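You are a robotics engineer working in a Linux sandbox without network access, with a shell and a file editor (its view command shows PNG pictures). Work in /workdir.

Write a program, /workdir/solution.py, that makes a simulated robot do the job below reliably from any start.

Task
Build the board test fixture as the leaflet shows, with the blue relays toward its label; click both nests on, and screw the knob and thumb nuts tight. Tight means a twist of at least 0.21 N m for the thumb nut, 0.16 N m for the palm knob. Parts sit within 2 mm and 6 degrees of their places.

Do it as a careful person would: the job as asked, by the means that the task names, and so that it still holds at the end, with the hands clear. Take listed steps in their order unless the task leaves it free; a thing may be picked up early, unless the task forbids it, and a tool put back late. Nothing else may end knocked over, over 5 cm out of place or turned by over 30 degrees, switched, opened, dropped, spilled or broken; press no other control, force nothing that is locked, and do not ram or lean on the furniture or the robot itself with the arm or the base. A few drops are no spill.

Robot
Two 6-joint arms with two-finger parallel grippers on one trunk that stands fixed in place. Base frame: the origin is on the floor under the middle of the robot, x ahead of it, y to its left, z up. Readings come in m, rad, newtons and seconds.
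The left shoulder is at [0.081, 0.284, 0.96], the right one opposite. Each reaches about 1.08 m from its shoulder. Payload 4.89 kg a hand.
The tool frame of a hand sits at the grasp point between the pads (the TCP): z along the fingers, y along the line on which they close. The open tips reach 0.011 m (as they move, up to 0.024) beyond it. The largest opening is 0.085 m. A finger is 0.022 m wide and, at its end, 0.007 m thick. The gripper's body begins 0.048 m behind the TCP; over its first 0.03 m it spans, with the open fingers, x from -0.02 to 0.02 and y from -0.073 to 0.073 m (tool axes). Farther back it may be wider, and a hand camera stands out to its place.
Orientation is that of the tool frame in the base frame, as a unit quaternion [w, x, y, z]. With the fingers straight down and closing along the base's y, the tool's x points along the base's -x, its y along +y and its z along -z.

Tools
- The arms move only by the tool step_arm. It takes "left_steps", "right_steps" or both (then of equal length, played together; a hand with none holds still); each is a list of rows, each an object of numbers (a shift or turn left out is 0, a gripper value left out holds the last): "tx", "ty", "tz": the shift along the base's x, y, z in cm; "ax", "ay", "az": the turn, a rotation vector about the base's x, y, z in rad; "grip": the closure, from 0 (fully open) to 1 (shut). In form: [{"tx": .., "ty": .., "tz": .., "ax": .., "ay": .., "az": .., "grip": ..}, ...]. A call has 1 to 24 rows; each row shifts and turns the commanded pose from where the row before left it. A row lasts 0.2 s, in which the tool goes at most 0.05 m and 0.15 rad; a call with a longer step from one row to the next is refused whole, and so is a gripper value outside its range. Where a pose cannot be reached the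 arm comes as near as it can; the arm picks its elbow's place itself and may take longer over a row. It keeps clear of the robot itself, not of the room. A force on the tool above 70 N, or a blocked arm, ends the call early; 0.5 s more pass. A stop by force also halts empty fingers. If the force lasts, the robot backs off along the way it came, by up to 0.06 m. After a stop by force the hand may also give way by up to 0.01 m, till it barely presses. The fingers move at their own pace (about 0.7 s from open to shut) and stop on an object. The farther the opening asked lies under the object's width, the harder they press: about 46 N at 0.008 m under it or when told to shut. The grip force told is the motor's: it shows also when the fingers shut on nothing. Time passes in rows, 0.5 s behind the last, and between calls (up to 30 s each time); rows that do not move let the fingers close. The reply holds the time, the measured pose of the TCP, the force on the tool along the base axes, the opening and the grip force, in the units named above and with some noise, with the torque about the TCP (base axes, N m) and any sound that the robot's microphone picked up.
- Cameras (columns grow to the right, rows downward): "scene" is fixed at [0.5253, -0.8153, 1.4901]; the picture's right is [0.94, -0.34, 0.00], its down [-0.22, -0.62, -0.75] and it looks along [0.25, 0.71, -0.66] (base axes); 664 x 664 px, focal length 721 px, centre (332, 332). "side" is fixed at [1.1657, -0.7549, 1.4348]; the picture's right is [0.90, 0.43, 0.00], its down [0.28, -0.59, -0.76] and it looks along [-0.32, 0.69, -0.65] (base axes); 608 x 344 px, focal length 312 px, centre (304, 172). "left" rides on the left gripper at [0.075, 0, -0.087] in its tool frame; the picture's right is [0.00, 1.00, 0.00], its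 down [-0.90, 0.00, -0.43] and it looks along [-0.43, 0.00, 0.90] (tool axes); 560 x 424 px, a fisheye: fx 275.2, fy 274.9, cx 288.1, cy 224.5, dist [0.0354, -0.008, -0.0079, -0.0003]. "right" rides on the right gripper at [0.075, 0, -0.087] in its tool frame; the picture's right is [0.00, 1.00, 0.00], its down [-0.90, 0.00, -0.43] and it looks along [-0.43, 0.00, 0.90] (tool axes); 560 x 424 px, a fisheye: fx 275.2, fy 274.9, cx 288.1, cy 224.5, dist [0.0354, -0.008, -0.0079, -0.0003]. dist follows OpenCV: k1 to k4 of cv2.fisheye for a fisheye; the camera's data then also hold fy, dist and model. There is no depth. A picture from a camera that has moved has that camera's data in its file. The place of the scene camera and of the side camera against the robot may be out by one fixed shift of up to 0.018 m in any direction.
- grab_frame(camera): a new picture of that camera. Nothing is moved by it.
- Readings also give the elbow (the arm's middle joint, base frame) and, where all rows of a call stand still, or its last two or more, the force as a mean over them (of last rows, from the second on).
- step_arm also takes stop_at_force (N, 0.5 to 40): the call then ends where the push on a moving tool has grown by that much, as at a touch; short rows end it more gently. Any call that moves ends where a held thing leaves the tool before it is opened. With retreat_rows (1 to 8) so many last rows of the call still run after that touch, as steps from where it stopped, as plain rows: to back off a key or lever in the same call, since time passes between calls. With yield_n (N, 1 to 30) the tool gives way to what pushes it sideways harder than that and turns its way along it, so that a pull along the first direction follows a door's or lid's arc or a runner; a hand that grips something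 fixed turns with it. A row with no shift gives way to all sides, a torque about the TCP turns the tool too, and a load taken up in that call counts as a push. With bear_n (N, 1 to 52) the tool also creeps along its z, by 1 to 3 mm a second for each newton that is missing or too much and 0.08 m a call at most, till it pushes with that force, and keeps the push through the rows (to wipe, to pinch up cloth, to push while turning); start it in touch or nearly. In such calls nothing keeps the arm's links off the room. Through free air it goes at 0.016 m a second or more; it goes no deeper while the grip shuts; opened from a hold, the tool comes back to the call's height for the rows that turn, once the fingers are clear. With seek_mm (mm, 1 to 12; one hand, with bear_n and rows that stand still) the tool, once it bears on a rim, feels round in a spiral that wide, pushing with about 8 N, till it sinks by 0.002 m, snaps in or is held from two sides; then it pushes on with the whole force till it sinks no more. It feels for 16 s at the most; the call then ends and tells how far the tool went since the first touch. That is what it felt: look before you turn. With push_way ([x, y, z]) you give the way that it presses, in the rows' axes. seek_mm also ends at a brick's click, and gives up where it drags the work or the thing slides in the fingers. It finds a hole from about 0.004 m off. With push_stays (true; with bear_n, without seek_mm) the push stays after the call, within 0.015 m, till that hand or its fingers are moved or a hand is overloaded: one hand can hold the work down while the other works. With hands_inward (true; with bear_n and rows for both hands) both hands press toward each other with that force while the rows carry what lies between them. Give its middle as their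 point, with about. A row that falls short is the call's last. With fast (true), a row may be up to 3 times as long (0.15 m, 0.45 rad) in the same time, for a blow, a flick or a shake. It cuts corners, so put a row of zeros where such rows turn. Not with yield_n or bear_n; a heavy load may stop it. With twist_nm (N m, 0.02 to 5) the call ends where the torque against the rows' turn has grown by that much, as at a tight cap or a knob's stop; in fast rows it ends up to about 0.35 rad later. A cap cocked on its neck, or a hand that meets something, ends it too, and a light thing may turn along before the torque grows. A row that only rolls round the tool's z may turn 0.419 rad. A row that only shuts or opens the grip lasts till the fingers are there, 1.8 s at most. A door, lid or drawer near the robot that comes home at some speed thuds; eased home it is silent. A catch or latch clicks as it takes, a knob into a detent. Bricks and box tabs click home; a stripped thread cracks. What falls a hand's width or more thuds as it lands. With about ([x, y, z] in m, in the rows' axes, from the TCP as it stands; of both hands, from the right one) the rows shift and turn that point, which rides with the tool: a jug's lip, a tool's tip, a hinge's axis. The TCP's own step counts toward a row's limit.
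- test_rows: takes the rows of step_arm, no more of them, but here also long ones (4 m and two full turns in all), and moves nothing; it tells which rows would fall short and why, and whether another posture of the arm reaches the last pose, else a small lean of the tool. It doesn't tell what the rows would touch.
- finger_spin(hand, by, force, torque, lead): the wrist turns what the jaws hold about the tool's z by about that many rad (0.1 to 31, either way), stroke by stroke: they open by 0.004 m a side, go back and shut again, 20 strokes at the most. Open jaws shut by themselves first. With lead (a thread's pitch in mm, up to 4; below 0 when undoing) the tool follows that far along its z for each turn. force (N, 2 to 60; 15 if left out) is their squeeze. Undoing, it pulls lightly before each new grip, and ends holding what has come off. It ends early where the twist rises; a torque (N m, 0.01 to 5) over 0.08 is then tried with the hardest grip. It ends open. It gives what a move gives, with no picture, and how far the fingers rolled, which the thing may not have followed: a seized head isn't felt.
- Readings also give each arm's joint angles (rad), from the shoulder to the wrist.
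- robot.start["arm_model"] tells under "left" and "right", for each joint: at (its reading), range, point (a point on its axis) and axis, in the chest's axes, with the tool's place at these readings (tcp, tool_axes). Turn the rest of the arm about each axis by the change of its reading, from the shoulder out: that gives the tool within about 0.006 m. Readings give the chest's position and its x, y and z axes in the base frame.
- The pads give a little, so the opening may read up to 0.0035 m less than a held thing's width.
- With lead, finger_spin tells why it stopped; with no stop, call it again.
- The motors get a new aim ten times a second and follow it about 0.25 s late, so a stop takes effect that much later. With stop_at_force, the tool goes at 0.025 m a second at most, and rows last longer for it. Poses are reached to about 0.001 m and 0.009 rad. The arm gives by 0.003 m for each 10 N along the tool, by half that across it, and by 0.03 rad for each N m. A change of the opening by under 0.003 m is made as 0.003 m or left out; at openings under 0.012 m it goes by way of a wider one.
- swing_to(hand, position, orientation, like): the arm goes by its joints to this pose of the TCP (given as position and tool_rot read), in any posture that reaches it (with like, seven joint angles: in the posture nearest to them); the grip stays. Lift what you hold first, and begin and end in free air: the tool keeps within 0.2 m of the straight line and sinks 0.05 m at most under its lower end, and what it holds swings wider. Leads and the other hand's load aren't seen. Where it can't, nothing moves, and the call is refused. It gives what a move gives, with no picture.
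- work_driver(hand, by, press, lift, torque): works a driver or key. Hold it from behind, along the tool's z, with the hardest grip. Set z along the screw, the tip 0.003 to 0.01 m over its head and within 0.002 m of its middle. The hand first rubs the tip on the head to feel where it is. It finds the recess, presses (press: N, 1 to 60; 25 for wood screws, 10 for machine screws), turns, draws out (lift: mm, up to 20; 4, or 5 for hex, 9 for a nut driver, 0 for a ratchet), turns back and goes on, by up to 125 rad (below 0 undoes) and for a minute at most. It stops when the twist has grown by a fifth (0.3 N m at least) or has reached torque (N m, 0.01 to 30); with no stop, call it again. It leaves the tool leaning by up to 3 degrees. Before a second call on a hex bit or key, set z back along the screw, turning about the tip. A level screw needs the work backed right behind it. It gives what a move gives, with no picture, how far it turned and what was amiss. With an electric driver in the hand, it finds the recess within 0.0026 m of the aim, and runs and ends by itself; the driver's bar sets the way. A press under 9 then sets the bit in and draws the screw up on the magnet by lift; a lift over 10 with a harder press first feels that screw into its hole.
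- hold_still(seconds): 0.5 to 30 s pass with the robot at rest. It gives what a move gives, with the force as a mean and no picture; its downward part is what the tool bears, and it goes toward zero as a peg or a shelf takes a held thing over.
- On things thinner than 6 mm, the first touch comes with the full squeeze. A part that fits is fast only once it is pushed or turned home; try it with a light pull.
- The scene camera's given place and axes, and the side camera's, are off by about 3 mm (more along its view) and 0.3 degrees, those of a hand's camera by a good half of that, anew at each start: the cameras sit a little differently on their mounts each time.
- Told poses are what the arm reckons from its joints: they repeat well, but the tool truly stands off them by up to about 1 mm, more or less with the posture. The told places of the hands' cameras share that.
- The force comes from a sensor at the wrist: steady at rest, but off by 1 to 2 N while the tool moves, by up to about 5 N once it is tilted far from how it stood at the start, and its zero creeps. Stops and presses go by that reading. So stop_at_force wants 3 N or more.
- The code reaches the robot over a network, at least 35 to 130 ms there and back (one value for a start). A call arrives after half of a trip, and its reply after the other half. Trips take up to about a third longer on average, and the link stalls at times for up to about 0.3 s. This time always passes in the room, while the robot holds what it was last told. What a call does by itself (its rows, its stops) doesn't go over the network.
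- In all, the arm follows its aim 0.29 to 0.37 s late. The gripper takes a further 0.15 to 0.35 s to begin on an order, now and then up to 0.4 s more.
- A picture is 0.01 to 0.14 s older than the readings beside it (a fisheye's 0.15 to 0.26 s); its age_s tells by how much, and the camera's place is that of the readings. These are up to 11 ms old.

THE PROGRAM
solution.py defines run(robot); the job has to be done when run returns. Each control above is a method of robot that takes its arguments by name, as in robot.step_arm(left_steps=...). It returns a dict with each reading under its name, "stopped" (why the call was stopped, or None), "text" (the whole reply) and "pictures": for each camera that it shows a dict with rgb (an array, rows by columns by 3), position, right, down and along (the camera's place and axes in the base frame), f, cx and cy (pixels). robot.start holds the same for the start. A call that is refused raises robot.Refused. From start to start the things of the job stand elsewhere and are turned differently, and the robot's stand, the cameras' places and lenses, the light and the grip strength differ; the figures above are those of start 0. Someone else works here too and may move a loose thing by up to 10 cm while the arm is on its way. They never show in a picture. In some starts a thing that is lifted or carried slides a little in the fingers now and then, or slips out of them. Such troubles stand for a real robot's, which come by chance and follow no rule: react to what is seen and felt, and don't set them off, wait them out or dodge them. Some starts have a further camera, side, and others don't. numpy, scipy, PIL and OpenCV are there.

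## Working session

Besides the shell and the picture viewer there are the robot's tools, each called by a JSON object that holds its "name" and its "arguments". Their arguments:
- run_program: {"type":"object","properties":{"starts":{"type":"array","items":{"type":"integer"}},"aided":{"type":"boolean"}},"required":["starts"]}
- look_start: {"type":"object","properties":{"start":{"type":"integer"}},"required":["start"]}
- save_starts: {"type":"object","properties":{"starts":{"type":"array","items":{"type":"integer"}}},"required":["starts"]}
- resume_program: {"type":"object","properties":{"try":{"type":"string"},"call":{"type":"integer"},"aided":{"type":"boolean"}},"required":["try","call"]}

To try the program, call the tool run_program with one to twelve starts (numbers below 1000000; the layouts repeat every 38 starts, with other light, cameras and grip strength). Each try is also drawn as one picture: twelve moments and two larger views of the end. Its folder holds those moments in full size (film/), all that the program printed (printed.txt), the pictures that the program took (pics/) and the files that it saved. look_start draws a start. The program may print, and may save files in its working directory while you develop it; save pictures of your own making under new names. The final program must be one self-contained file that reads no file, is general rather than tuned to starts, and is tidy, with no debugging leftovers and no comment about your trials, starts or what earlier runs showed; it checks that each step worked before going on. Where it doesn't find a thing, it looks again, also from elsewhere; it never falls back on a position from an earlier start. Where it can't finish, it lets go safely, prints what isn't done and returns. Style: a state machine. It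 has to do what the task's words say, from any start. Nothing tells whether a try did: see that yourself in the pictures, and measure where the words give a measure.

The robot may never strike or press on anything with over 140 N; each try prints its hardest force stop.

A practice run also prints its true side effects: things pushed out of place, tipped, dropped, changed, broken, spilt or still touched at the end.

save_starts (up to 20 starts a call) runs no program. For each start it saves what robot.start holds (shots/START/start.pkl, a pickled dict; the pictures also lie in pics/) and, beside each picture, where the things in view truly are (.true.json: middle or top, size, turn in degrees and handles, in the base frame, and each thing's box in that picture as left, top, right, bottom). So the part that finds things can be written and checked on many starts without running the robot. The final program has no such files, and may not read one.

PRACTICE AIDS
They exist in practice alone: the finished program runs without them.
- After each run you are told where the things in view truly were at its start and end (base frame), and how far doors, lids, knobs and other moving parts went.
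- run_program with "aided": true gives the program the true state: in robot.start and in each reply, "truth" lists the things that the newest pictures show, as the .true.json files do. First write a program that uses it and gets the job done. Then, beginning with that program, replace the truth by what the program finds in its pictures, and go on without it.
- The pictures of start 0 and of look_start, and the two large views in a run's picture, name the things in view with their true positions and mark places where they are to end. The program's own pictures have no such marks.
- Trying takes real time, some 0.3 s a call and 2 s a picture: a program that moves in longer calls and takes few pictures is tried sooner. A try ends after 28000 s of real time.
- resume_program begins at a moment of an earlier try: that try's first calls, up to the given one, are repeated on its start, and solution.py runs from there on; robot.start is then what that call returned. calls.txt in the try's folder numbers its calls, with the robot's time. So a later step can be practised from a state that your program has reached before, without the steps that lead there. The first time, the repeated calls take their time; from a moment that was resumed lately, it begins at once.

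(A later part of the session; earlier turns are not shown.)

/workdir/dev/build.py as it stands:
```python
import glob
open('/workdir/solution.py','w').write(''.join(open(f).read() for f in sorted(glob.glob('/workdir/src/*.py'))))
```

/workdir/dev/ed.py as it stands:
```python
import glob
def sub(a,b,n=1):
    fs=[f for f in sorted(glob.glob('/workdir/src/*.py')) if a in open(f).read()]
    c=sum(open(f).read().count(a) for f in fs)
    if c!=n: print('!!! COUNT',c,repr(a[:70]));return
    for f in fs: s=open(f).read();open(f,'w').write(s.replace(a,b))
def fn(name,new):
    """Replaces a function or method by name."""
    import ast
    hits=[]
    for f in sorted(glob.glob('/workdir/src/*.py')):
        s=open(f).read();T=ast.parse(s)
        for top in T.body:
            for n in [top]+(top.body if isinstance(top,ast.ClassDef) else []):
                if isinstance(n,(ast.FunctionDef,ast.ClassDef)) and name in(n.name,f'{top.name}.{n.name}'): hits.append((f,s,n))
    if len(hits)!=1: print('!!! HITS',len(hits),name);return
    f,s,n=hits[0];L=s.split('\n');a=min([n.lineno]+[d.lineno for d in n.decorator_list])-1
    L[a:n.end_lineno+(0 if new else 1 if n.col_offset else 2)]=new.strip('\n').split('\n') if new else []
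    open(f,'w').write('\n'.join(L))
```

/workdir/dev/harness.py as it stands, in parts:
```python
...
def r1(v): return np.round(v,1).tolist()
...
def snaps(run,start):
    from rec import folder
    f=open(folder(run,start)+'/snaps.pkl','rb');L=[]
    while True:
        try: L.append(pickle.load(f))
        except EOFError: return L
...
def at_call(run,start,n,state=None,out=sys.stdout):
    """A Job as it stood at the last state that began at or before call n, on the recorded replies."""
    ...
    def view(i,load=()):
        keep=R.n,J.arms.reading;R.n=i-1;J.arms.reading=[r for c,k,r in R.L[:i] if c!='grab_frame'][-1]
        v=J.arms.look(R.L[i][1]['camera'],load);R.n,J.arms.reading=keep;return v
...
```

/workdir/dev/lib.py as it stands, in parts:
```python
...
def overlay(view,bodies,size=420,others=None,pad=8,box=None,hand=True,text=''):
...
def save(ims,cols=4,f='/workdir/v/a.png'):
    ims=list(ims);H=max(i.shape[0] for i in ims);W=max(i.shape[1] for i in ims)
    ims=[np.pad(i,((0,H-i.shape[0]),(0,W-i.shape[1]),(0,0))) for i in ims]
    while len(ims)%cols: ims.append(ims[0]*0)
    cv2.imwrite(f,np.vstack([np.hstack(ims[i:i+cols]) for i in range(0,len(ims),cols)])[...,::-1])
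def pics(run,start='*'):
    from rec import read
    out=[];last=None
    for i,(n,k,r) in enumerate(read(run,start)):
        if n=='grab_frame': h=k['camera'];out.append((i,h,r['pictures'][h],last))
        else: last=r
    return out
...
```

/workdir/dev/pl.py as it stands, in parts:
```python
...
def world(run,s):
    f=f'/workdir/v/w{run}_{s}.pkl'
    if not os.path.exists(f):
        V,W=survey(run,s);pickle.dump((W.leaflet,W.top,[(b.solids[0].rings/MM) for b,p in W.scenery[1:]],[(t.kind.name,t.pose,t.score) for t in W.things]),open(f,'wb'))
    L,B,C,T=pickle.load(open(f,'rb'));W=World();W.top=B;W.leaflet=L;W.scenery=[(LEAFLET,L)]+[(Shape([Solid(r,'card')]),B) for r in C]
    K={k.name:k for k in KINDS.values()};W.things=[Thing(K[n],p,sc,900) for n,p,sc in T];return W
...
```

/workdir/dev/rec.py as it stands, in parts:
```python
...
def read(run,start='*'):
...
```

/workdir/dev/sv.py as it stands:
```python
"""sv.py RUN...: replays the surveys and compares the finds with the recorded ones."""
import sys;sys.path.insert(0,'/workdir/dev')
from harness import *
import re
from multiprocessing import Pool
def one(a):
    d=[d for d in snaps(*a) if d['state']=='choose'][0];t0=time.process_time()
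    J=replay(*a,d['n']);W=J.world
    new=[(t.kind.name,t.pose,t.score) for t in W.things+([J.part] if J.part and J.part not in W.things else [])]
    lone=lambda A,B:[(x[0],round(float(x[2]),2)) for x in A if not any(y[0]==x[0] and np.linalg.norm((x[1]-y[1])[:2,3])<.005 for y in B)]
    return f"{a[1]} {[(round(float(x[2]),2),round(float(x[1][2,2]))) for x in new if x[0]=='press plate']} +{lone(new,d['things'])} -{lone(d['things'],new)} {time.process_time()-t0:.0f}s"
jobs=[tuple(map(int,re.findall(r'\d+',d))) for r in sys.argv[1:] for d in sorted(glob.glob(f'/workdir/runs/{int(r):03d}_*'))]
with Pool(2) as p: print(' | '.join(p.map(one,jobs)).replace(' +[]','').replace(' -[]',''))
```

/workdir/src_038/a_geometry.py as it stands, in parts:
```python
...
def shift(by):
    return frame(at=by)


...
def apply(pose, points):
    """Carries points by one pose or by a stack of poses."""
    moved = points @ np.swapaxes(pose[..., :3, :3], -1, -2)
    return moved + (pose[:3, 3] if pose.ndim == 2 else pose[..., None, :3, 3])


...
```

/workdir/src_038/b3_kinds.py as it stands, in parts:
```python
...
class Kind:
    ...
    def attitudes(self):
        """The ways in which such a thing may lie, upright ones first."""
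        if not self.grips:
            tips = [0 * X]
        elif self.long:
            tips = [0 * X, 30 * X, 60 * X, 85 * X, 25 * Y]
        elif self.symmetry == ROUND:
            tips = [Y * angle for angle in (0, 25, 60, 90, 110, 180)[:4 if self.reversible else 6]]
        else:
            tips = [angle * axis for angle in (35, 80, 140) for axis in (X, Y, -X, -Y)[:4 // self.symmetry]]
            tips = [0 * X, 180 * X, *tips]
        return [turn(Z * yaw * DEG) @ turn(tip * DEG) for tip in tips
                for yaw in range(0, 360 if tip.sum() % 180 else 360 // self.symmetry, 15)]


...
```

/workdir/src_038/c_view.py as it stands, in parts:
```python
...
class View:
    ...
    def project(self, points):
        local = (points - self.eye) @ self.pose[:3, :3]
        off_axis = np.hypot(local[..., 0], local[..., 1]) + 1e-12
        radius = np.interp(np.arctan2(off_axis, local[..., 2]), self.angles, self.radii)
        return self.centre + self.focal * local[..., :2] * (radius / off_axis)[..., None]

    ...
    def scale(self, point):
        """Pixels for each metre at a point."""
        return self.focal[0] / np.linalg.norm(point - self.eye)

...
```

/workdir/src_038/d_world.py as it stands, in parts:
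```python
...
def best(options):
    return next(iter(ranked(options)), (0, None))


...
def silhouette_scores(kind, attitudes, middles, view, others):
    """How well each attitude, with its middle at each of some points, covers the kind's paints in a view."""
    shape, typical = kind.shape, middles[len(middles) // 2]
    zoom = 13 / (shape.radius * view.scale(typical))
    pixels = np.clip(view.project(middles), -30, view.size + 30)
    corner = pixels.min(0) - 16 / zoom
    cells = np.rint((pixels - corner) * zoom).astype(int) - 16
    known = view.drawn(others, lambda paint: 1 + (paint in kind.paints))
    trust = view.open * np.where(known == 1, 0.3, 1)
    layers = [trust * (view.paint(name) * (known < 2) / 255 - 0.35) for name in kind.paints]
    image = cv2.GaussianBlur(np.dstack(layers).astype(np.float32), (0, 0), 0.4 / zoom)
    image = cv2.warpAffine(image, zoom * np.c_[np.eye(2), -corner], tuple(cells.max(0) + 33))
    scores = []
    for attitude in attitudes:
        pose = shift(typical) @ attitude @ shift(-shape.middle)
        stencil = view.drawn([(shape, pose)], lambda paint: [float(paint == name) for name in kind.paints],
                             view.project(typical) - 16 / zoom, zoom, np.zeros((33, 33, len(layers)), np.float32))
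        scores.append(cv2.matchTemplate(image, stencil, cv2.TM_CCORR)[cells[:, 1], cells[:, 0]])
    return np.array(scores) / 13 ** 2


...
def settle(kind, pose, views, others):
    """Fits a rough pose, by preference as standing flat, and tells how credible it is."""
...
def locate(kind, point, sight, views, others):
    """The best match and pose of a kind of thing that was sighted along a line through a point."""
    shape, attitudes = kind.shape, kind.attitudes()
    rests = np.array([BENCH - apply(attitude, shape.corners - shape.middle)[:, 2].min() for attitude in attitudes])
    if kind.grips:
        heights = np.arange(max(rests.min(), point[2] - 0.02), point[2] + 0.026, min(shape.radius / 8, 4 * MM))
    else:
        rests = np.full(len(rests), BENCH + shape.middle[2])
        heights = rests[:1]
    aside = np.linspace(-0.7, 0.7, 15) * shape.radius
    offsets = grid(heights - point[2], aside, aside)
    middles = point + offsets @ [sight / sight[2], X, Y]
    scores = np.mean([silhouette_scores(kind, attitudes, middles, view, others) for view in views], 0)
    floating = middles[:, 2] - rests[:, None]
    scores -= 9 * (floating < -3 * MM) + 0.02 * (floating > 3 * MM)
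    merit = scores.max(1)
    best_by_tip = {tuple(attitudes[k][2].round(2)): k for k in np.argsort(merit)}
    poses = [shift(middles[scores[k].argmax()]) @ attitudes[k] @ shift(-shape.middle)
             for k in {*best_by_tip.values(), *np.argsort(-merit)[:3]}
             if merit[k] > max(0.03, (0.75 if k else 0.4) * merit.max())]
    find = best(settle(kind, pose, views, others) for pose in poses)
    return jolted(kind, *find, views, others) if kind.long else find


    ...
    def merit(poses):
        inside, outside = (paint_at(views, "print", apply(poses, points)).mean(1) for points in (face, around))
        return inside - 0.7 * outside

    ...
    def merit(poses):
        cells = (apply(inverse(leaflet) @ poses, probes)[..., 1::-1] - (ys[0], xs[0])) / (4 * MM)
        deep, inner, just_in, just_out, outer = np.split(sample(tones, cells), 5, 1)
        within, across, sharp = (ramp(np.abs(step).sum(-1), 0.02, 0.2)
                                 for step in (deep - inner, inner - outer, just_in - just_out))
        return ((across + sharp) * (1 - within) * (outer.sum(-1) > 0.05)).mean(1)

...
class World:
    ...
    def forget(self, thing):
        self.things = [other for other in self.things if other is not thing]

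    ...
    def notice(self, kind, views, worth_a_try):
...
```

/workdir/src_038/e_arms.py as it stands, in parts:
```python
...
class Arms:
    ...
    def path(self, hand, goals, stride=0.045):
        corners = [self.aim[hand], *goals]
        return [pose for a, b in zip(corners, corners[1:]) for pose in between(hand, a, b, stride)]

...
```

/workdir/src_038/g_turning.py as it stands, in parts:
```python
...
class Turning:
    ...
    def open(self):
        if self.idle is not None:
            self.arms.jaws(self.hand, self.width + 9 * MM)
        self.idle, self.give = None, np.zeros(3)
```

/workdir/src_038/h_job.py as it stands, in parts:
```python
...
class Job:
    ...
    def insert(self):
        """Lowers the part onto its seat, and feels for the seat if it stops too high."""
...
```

```bash
cd /workdir && cat > /tmp/e.py <<'E'
import sys;sys.path.insert(0,'dev')
from ed import *
sub('''    poses = [shift(middles[scores[k].argmax()]) @ attitudes[k] @ shift(-shape.middle)
             for k in {*best_by_tip.values(), *np.argsort(-merit)[:3]}
             if merit[k] > max(0.03, (0.75 if k else 0.4) * merit.max())]
    find = best(settle(kind, pose, views, others) for pose in poses)
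''','''    find = (0, None)
    for k in sorted({*best_by_tip.values(), *np.argsort(-merit)[:3]}, key=lambda k: -merit[k]):
        unexplained = find[0] < 0.7 and kind.paints[0] in VIVID
        if merit[k] > max(0.03, (0.4 if unexplained or k == 0 else 0.75) * merit.max()):
            pose = shift(middles[scores[k].argmax()]) @ attitudes[k] @ shift(-shape.middle)
            find = best([find, settle(kind, pose, views, others)])
''')
sub("for angle in (35, 80, 140) for","for angle in (35, 80, 105, 150) for")
E
python3 /tmp/e.py && time python3 dev/st.py "nest|board" 36 37 27
```

```text
54 cases: 36:234 218 relay board NONE t101 | 37:259 331 nest s0.55 e24 t96/107 | 37:259 343 nest s0.58 e27 t80/154 | 37:259 347 nest NONE t154 | 37:259 352 nest NONE t154 | 37:259 365 nest NONE t155 | 37:259 370 nest NONE t155 | 37:259 375 nest NONE t155
real	1m6.077s
user	2m8.690s
sys	0m0.988s
```

```bash
cd /workdir && cat dev/lib.py | head -60; cat dev/see.py; python3 - <<'E'
import sys;sys.path.insert(0,'dev')
from harness import *
L=read(37,259)
for n in (331,343,347,352,365):
    print(n,[ (t['name'],t['centre'],t['tilt'],{k:v for k,v in t.items() if k in('turn','yaw','size')}) for t in L[n][2]['truth'] if 'nest' in t['name']])
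E
```

```text
import glob,pickle,json,time,sys
import os
for _f in sorted(glob.glob('/workdir/'+os.environ.get('SRC','src')+'/*.py')): exec(compile(open(_f).read(),_f,'exec'))
np.set_printoptions(precision=2,suppress=True,linewidth=170)
def told(p): return frame(Rotation.from_matrix(np.c_[p['right'],p['down'],p['along']]).as_matrix(),p['position'])
def truth(i):
    T={}
    for c in ['scene','left','right','side']:
        for t in json.load(open(f'/workdir/shots/{i%38}/pics/000_{c}.true.json'))['things']: T[(t['name'],tuple(t['centre']))]=t
    return list(T.values())
def overlay(view,bodies,size=420,others=None,pad=8,box=None,hand=True,text=''):
    pts=[]
    for k,(s,p) in enumerate(bodies):
        idx,pa,w=seen_edges(view,s,p,(others if others is not None else bodies[:k]+bodies[k+1:]))
        pts.append(np.c_[view.project(apply(p,s.points[idx])),w])
    pts=np.vstack(pts) if pts else np.zeros((0,3))
    if box is None:
        c=np.clip(view.project(apply(bodies[0][1],bodies[0][0].corners)),0,view.size)
        lo,hi=c.min(0)-pad,c.max(0)+pad;m=(lo+hi)/2;r=(hi-lo).max()/2;box=(*(m-r),*(m+r))
    sc=size/(box[2]-box[0])
    im=cv2.warpAffine(view.rgb,np.array([[sc,0,-sc*box[0]],[0,sc,-sc*box[1]]]),(size,int(round(sc*(box[3]-box[1])))),flags=cv2.INTER_CUBIC)
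    for x,y,w in pts: cv2.circle(im,(int((x-box[0])*sc*8),int((y-box[1])*sc*8)),8 if sc>1.5 else 4,(255,0,255) if w==1 else (0,255,255),-1,cv2.LINE_AA,3)
    cv2.putText(im,text,(4,14),0,.45,(255,255,0),1)
    return im
def save(ims,cols=4,f='/workdir/v/a.png'):
    ims=list(ims);H=max(i.shape[0] for i in ims);W=max(i.shape[1] for i in ims)
    ims=[np.pad(i,((0,H-i.shape[0]),(0,W-i.shape[1]),(0,0))) for i in ims]
    while len(ims)%cols: ims.append(ims[0]*0)
    cv2.imwrite(f,np.vstack([np.hstack(ims[i:i+cols]) for i in range(0,len(ims),cols)])[...,::-1])
def pics(run,start='*'):
    from rec import read
    out=[];last=None
    for i,(n,k,r) in enumerate(read(run,start)):
        if n=='grab_frame': h=k['camera'];out.append((i,h,r['pictures'][h],last))
        else: last=r
    return out
def mounts(P):
    M={}
    for h in HANDS:
        O=[]
        for i,g,p,r in [x for x in P if x[1]==h and x[3][h+'_gripper_width']>.084][:5]:
            v=View(h,p,told(p)@inverse(MOUNT),MOUNT,r[h+'_gripper_width'])
            O.append((inverse(v.tool)@fit(*v.riders[0],[v],leeway((3,3,3),(.01,.01,.01)),6*MM))[:3,3])
        M[h]=shift(-np.median(O,0))@MOUNT if O else MOUNT
    return M
def views(run,start='*',sel=None):
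    P=pics(run,start);M=mounts(P);V=[]
    C={h:np.median([View(h,p,told(p)@inverse(MOUNT),MOUNT,r[h+'_gripper_width']).cast for i,g,p,r in [x for x in P if x[1]==h][:8]]or[np.ones(3)],0) for h in HANDS}
    for i,h,p,r in P:
        if sel is None or i in sel:
            v=View(h,p,told(p)@inverse(MOUNT),M[h],r[h+'_gripper_width'],C[h]);v.n=i;v.hand=h;V.append(v)
    return V
def at(x,y,yaw,z=BENCH): return shift((x,y,z))@turn(Z*yaw*DEG)
def mm(g): return np.r_[g[:3]*1e3,g[3:]/DEG]
def plain(run,start,ns,width=.0851):
    """Views from the picture files of a run without the harness."""
    from rec import folder
    d=folder(run,start);F={int(os.path.basename(f).split('_')[0]):f for f in glob.glob(d+'/pics/*.png')+glob.glob(d+'/keep/*.png') if '/000_' not in f}
    def load(f):
        p=json.load(open(f[:-4]+'.json'));p['rgb']=cv2.imread(f)[...,::-1].copy();return f.split('_')[-1][:-4],p
"""see.py RUN:START size n1 n2 ...: crops round the base of the pictures at or after these calls, with the world as then known."""
import sys;sys.path.insert(0,'/workdir/dev')
from harness import *
run,st=sys.argv[1].split(':');size=int(sys.argv[2]);ims=[]
for a in sys.argv[3:]:
    n=int(a.rstrip('o'));J=at_call(run,st,n,out=open('/dev/null','w'));i=J.pics(n,n+40)[0];v=J.view(i);B=J.world.base
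    c=v.project(B.middle-.03*Z);r=.125*v.scale(B.middle);c=np.clip(c,min(r,200),v.size-min(r,200))
    ims.append(overlay(v,J.world.bodies()[:len(J.world.things)] if a.endswith('o') else [],size,box=(*(c-r),*(c+r)),text=str(i)))
save(ims,min(len(ims),3))
331 [('board nest', [0.857, -0.094, 0.812], 107, {'size': [0.04, 0.054, 0.011], 'yaw': 105.0})]
343 [('board nest', [0.843, -0.097, 0.805], 154, {'size': [0.04, 0.054, 0.011], 'yaw': 100.0})]
347 [('board nest', [0.843, -0.097, 0.805], 154, {'size': [0.04, 0.054, 0.011], 'yaw': 100.0})]
352 [('board nest', [0.843, -0.097, 0.805], 154, {'size': [0.04, 0.054, 0.011], 'yaw': 100.0})]
365 [('board nest', [0.844, -0.098, 0.805], 155, {'size': [0.04, 0.054, 0.011], 'yaw': 100.0})]
```

```bash
cd /workdir && cat > /tmp/t.py <<'E'
import sys;sys.path.insert(0,'dev')
from harness import *
ims=[]
for run,st,n1 in ((37,259,331),(37,259,347),(36,234,218)):
    S=snaps(run,st);n0=[a['n'] for a in S if a['n']<n1 and a['state']=='study'][-1]
    J=at_call(run,st,n0,'study',out=open('/dev/null','w'));L=J.arms.robot.L
    V=[J.view(i) for i in J.pics(n0+1,n1)]
    T=[t for t in L[n1][2]['truth'] if t['name'].split()[-1]==J.kind.name.split()[-1]]
    T=min(T,key=lambda t:np.linalg.norm(J.part.middle-t['centre']))
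    for v in V[:2]:
        c=v.project(np.array(T['centre']));r=.06*v.scale(np.array(T['centre']))
        ims.append(overlay(v,[],330,box=(*(c-r),*(c+r)),text=f'{st} {n1}'))
save(ims,4)
E
python3 /tmp/t.py
```

```text
(no output)
```

View /workdir/v/a.png

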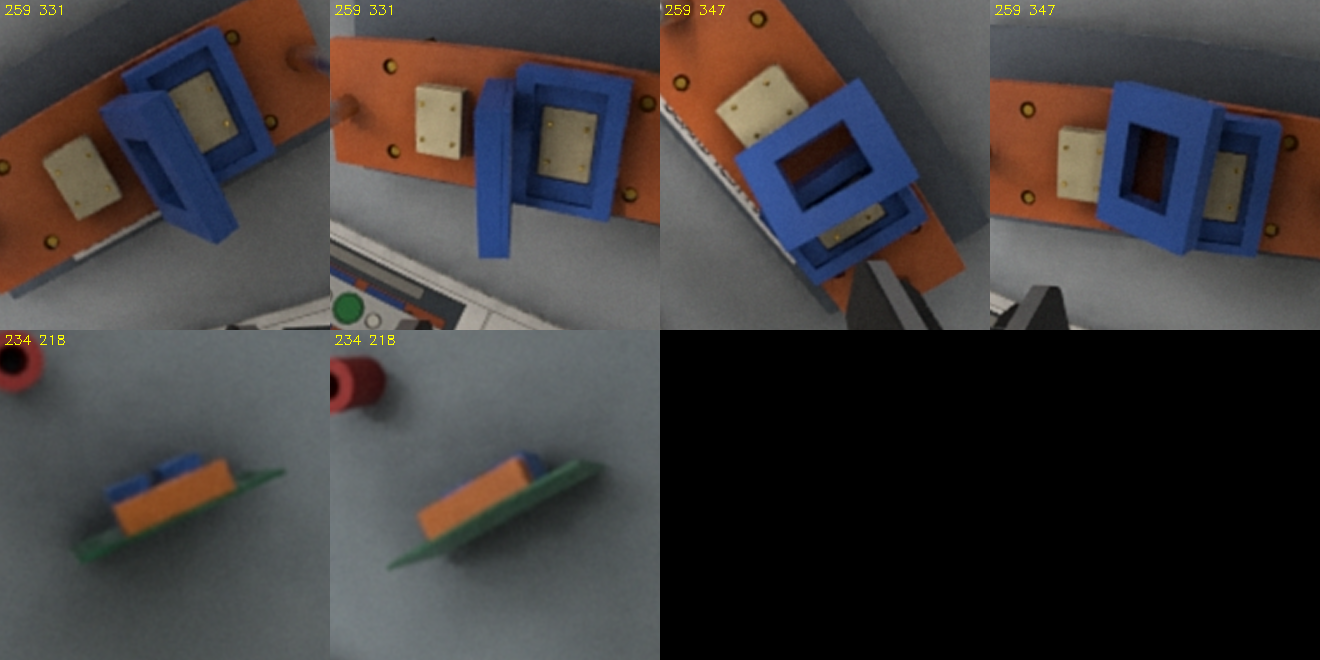

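```bash
cd /workdir && cat > /tmp/t.py <<'E'
import sys;sys.path.insert(0,'dev')
from harness import *
import lib
S0=lib.settle;L0=lib.locate
def st_(k,p,V,O):
    r=S0(k,p,V,O);m=lambda p:r1((apply(p,k.shape.middle)-C)*1e3)
    print('    settle',m(p),round(np.arccos(p[2,2].clip(-1,1))/DEG),'->',round(r[0],2),m(r[1]),round(np.arccos(r[1][2,2].clip(-1,1))/DEG));return r
def lo(k,pt,s,V,O):
    print('  locate',k.name,r1((pt-C)*1e3),r1(s));return L0(k,pt,s,V,O)
lib.settle=st_;lib.locate=lo
for run,st,n1 in ((37,259,331),(37,259,347),(36,234,218)):
    S=snaps(run,st);n0=[a['n'] for a in S if a['n']<n1 and a['state']=='study'][-1]
    J=at_call(run,st,n0,'study',out=open('/dev/null','w'));L=J.arms.robot.L
    V=[J.view(i) for i in J.pics(n0+1,n1)]
    T=[t for t in L[n1][2]['truth'] if t['name'].split()[-1]==J.kind.name.split()[-1]]
    T=min(T,key=lambda t:np.linalg.norm(J.part.middle-t['centre']));C=np.array(T['centre']);print(st,n1,T['tilt'])
    J.world.forget(J.part);J.world.notice(J.kind,V,lambda p:True)
E
python3 /tmp/t.py
```

```text
259 331 107
  locate nest [-1.8, 2.1, 8.3] [0.5, -0.2, -0.8]
    settle [1.8, -7.5, -3.7] 105 -> 0.37 [0.6, -4.8, 3.3] 106
    settle [-2.8, -5.6, 4.3] 80 -> 0.47 [-2.2, -5.5, 9.0] 77
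    settle [6.5, -5.9, -11.7] 105 -> 0.44 [12.5, -4.6, -22.8] 102
259 347 154
  locate nest [-1.1, 13.9, 10.3] [0.1, 0.4, -0.9]
  locate nest [-2.7, -9.0, -4.7] [0.1, 0.3, -1.0]
    settle [5.8, -12.9, -24.7] 80 -> 0.28 [3.8, -5.9, -20.1] 97
    settle [5.8, -12.9, -24.7] 80 -> 0.45 [10.5, -14.8, -11.2] 78
    settle [2.4, -12.9, -24.7] 80 -> 0.43 [4.6, -12.7, -20.7] 93
234 218 101
```

```bash
cd /workdir && cat > /tmp/e.py <<'E'
import sys;sys.path.insert(0,'dev')
from ed import *
sub("np.where(known == 1, 0.3, 1)","np.where(known, 0.3, 1)")
E
python3 /tmp/e.py; python3 /tmp/t.py; python3 dev/st.py "nest|board" 36 37 27
```

```text
259 331 107
  locate nest [-1.8, 2.1, 8.3] [0.5, -0.2, -0.8]
    settle [-0.3, 0.9, -11.7] 105 -> 0.93 [-0.1, 0.3, -0.0] 107
    settle [3.1, 0.9, -11.7] 105 -> 0.72 [7.0, 0.3, -6.6] 106
    settle [3.1, 0.9, -11.7] 80 -> 0.55 [2.3, -2.9, -5.3] 69
    settle [-0.3, 0.9, -11.7] 80 -> 0.87 [-0.1, 0.3, 0.0] 73
259 347 154
  locate nest [-1.1, 13.9, 10.3] [0.1, 0.4, -0.9]
    settle [-4.9, -8.5, 14.3] 105 -> 0.55 [-5.2, -9.4, 11.9] 108
    settle [-7.9, -9.9, 10.3] 80 -> 0.43 [-9.4, -11.0, 19.6] 79
    settle [-7.9, -6.5, 10.3] 105 -> 0.45 [-5.2, -7.1, 5.3] 109
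  locate nest [-2.7, -9.0, -4.7] [0.1, 0.3, -1.0]
    settle [0.7, 1.2, -4.7] 0 -> 0.75 [0.1, 0.2, 0.3] 23
    settle [0.7, 1.2, -4.7] 180 -> 0.91 [0.1, 0.2, 0.8] 154
    settle [-3.4, -1.4, 3.3] 150 -> 0.91 [0.1, 0.2, 0.8] 154
    settle [-2.4, -1.0, -8.7] 150 -> 0.91 [0.1, 0.2, 0.8] 154
    settle [-2.4, -1.0, -8.7] 35 -> 0.53 [0.5, 0.3, -6.5] 12
    settle [5.8, -2.7, -24.7] 80 -> 0.29 [-0.0, -0.3, -14.6] 72
    settle [-3.8, -9.4, 7.3] 105 -> 0.39 [-5.3, -8.7, 9.1] 111
    settle [-3.4, -1.4, 3.3] 35 -> 0.77 [0.1, 0.2, 0.8] 26
    settle [2.4, -6.1, -24.7] 80 -> 0.42 [1.8, -8.0, -16.6] 77
234 218 101
54 cases: 36:234 218 relay board NONE t101
```

```bash
cd /workdir && time python3 dev/st.py "sleeve|knob|plate|pillar|block|pin|nut" 36 37 27 35
```

```text
193 cases: 27:152 1078 presser pin NONE t0 | 27:161 97 pillar s0.83 e3 t0/0 | 27:161 297 pillar s0.81 e3 t92/90 | 27:161 311 pillar s0.79 e4 t76/90 | 27:161 332 pillar s0.84 e64 t87/0 | 27:161 419 pillar s0.64 e4 t90/90 | 27:161 466 pillar s0.75 e38 t0/3 | 27:161 471 pillar s0.75 e105 t0/3 | 27:161 475 pillar NONE t3 | 27:161 480 pillar NONE t3 | 27:174 218 pillar s0.66 e3 t71/103 | 27:174 266 pillar s0.66 e8 t73/90 | 27:185 266 probe block s0.68 e4 t23/71 | 36:231 297 probe block s0.68 e1 t77/66 | 36:234 785 press plate s0.92 e12 t9/171 | 36:234 938 thumb nut s0.68 e5 t112/90 | 36:238 125 pillar s0.76 e3 t69/90 | 36:239 78 pillar s0.73 e3 t0/90 | 36:239 90 pillar s0.81 e5 t67/90 | 36:241 107 pillar s0.90 e136 t0/0 | 37:264 647 thumb nut s0.66 e5 t0/180 | 37:264 669 thumb nut s0.75 e6 t0/180 | 37:265 908 presser pin s0.69 e2 t89/79 | 37:265 928 presser pin s0.70 e2 t89/79 | 37:267 514 press plate s0.74 e11 t0/180 | 37:267 619 press plate s0.74 e12 t0/180 | 37:267 654 press plate s0.87 e1 t139/147 | 37:267 857 press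 plate s0.61 e232 t17/147
real	5m13.826s
user	10m11.633s
sys	0m3.516s
```

```bash
cd /workdir && time python3 dev/sv.py 35 2>&1 | tail -30
```

```text
191 [(0.68, 1)] 32s | 192 [(0.72, 1)] 29s | 194 [(0.74, 1)] +[('presser pin', 0.79)] -[('presser pin', 0.65)] 33s | 195 [(0.82, 1)] +[('presser pin', 0.66)] -[('presser pin', 0.67)] 34s | 197 [(0.7, 1)] 40s | 206 [(0.76, 1)] 29s | 210 [(0.71, 1)] 41s | 211 [(0.71, 1)] 33s | 213 [(0.74, 1)] 35s | 214 [(0.72, 1)] +[('tray', 0.9), ('rack', 0.82)] -[('rack', 0.71)] 31s | 215 [(0.7, 1)] 29s | 225 [(0.71, 1)] +[('pillar', 0.8)] -[('pillar', 0.8)] 31s
real	3m22.806s
user	6m37.808s
sys	0m1.414s
```

```bash
cd /workdir && python3 dev/build.py && awk 'length>120' solution.py | wc -l && python3 -c "import solution" && wc solution.py && cp -r src src_039 && (SRC=src_037 nohup python3 dev/st.py "sleeve|knob|pillar|block|pin|nut" 36 37 27 35 > /tmp/st037.txt 2>&1 &) ; python3 -c "print([(s,s%38) for s in range(271,310)])"
```

```text
0
  2242  14086 114794 solution.py
[(271, 5), (272, 6), (273, 7), (274, 8), (275, 9), (276, 10), (277, 11), (278, 12), (279, 13), (280, 14), (281, 15), (282, 16), (283, 17), (284, 18), (285, 19), (286, 20), (287, 21), (288, 22), (289, 23), (290, 24), (291, 25), (292, 26), (293, 27), (294, 28), (295, 29), (296, 30), (297, 31), (298, 32), (299, 33), (300, 34), (301, 35), (302, 36), (303, 37), (304, 0), (305, 1), (306, 2), (307, 3), (308, 4), (309, 5)]
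```

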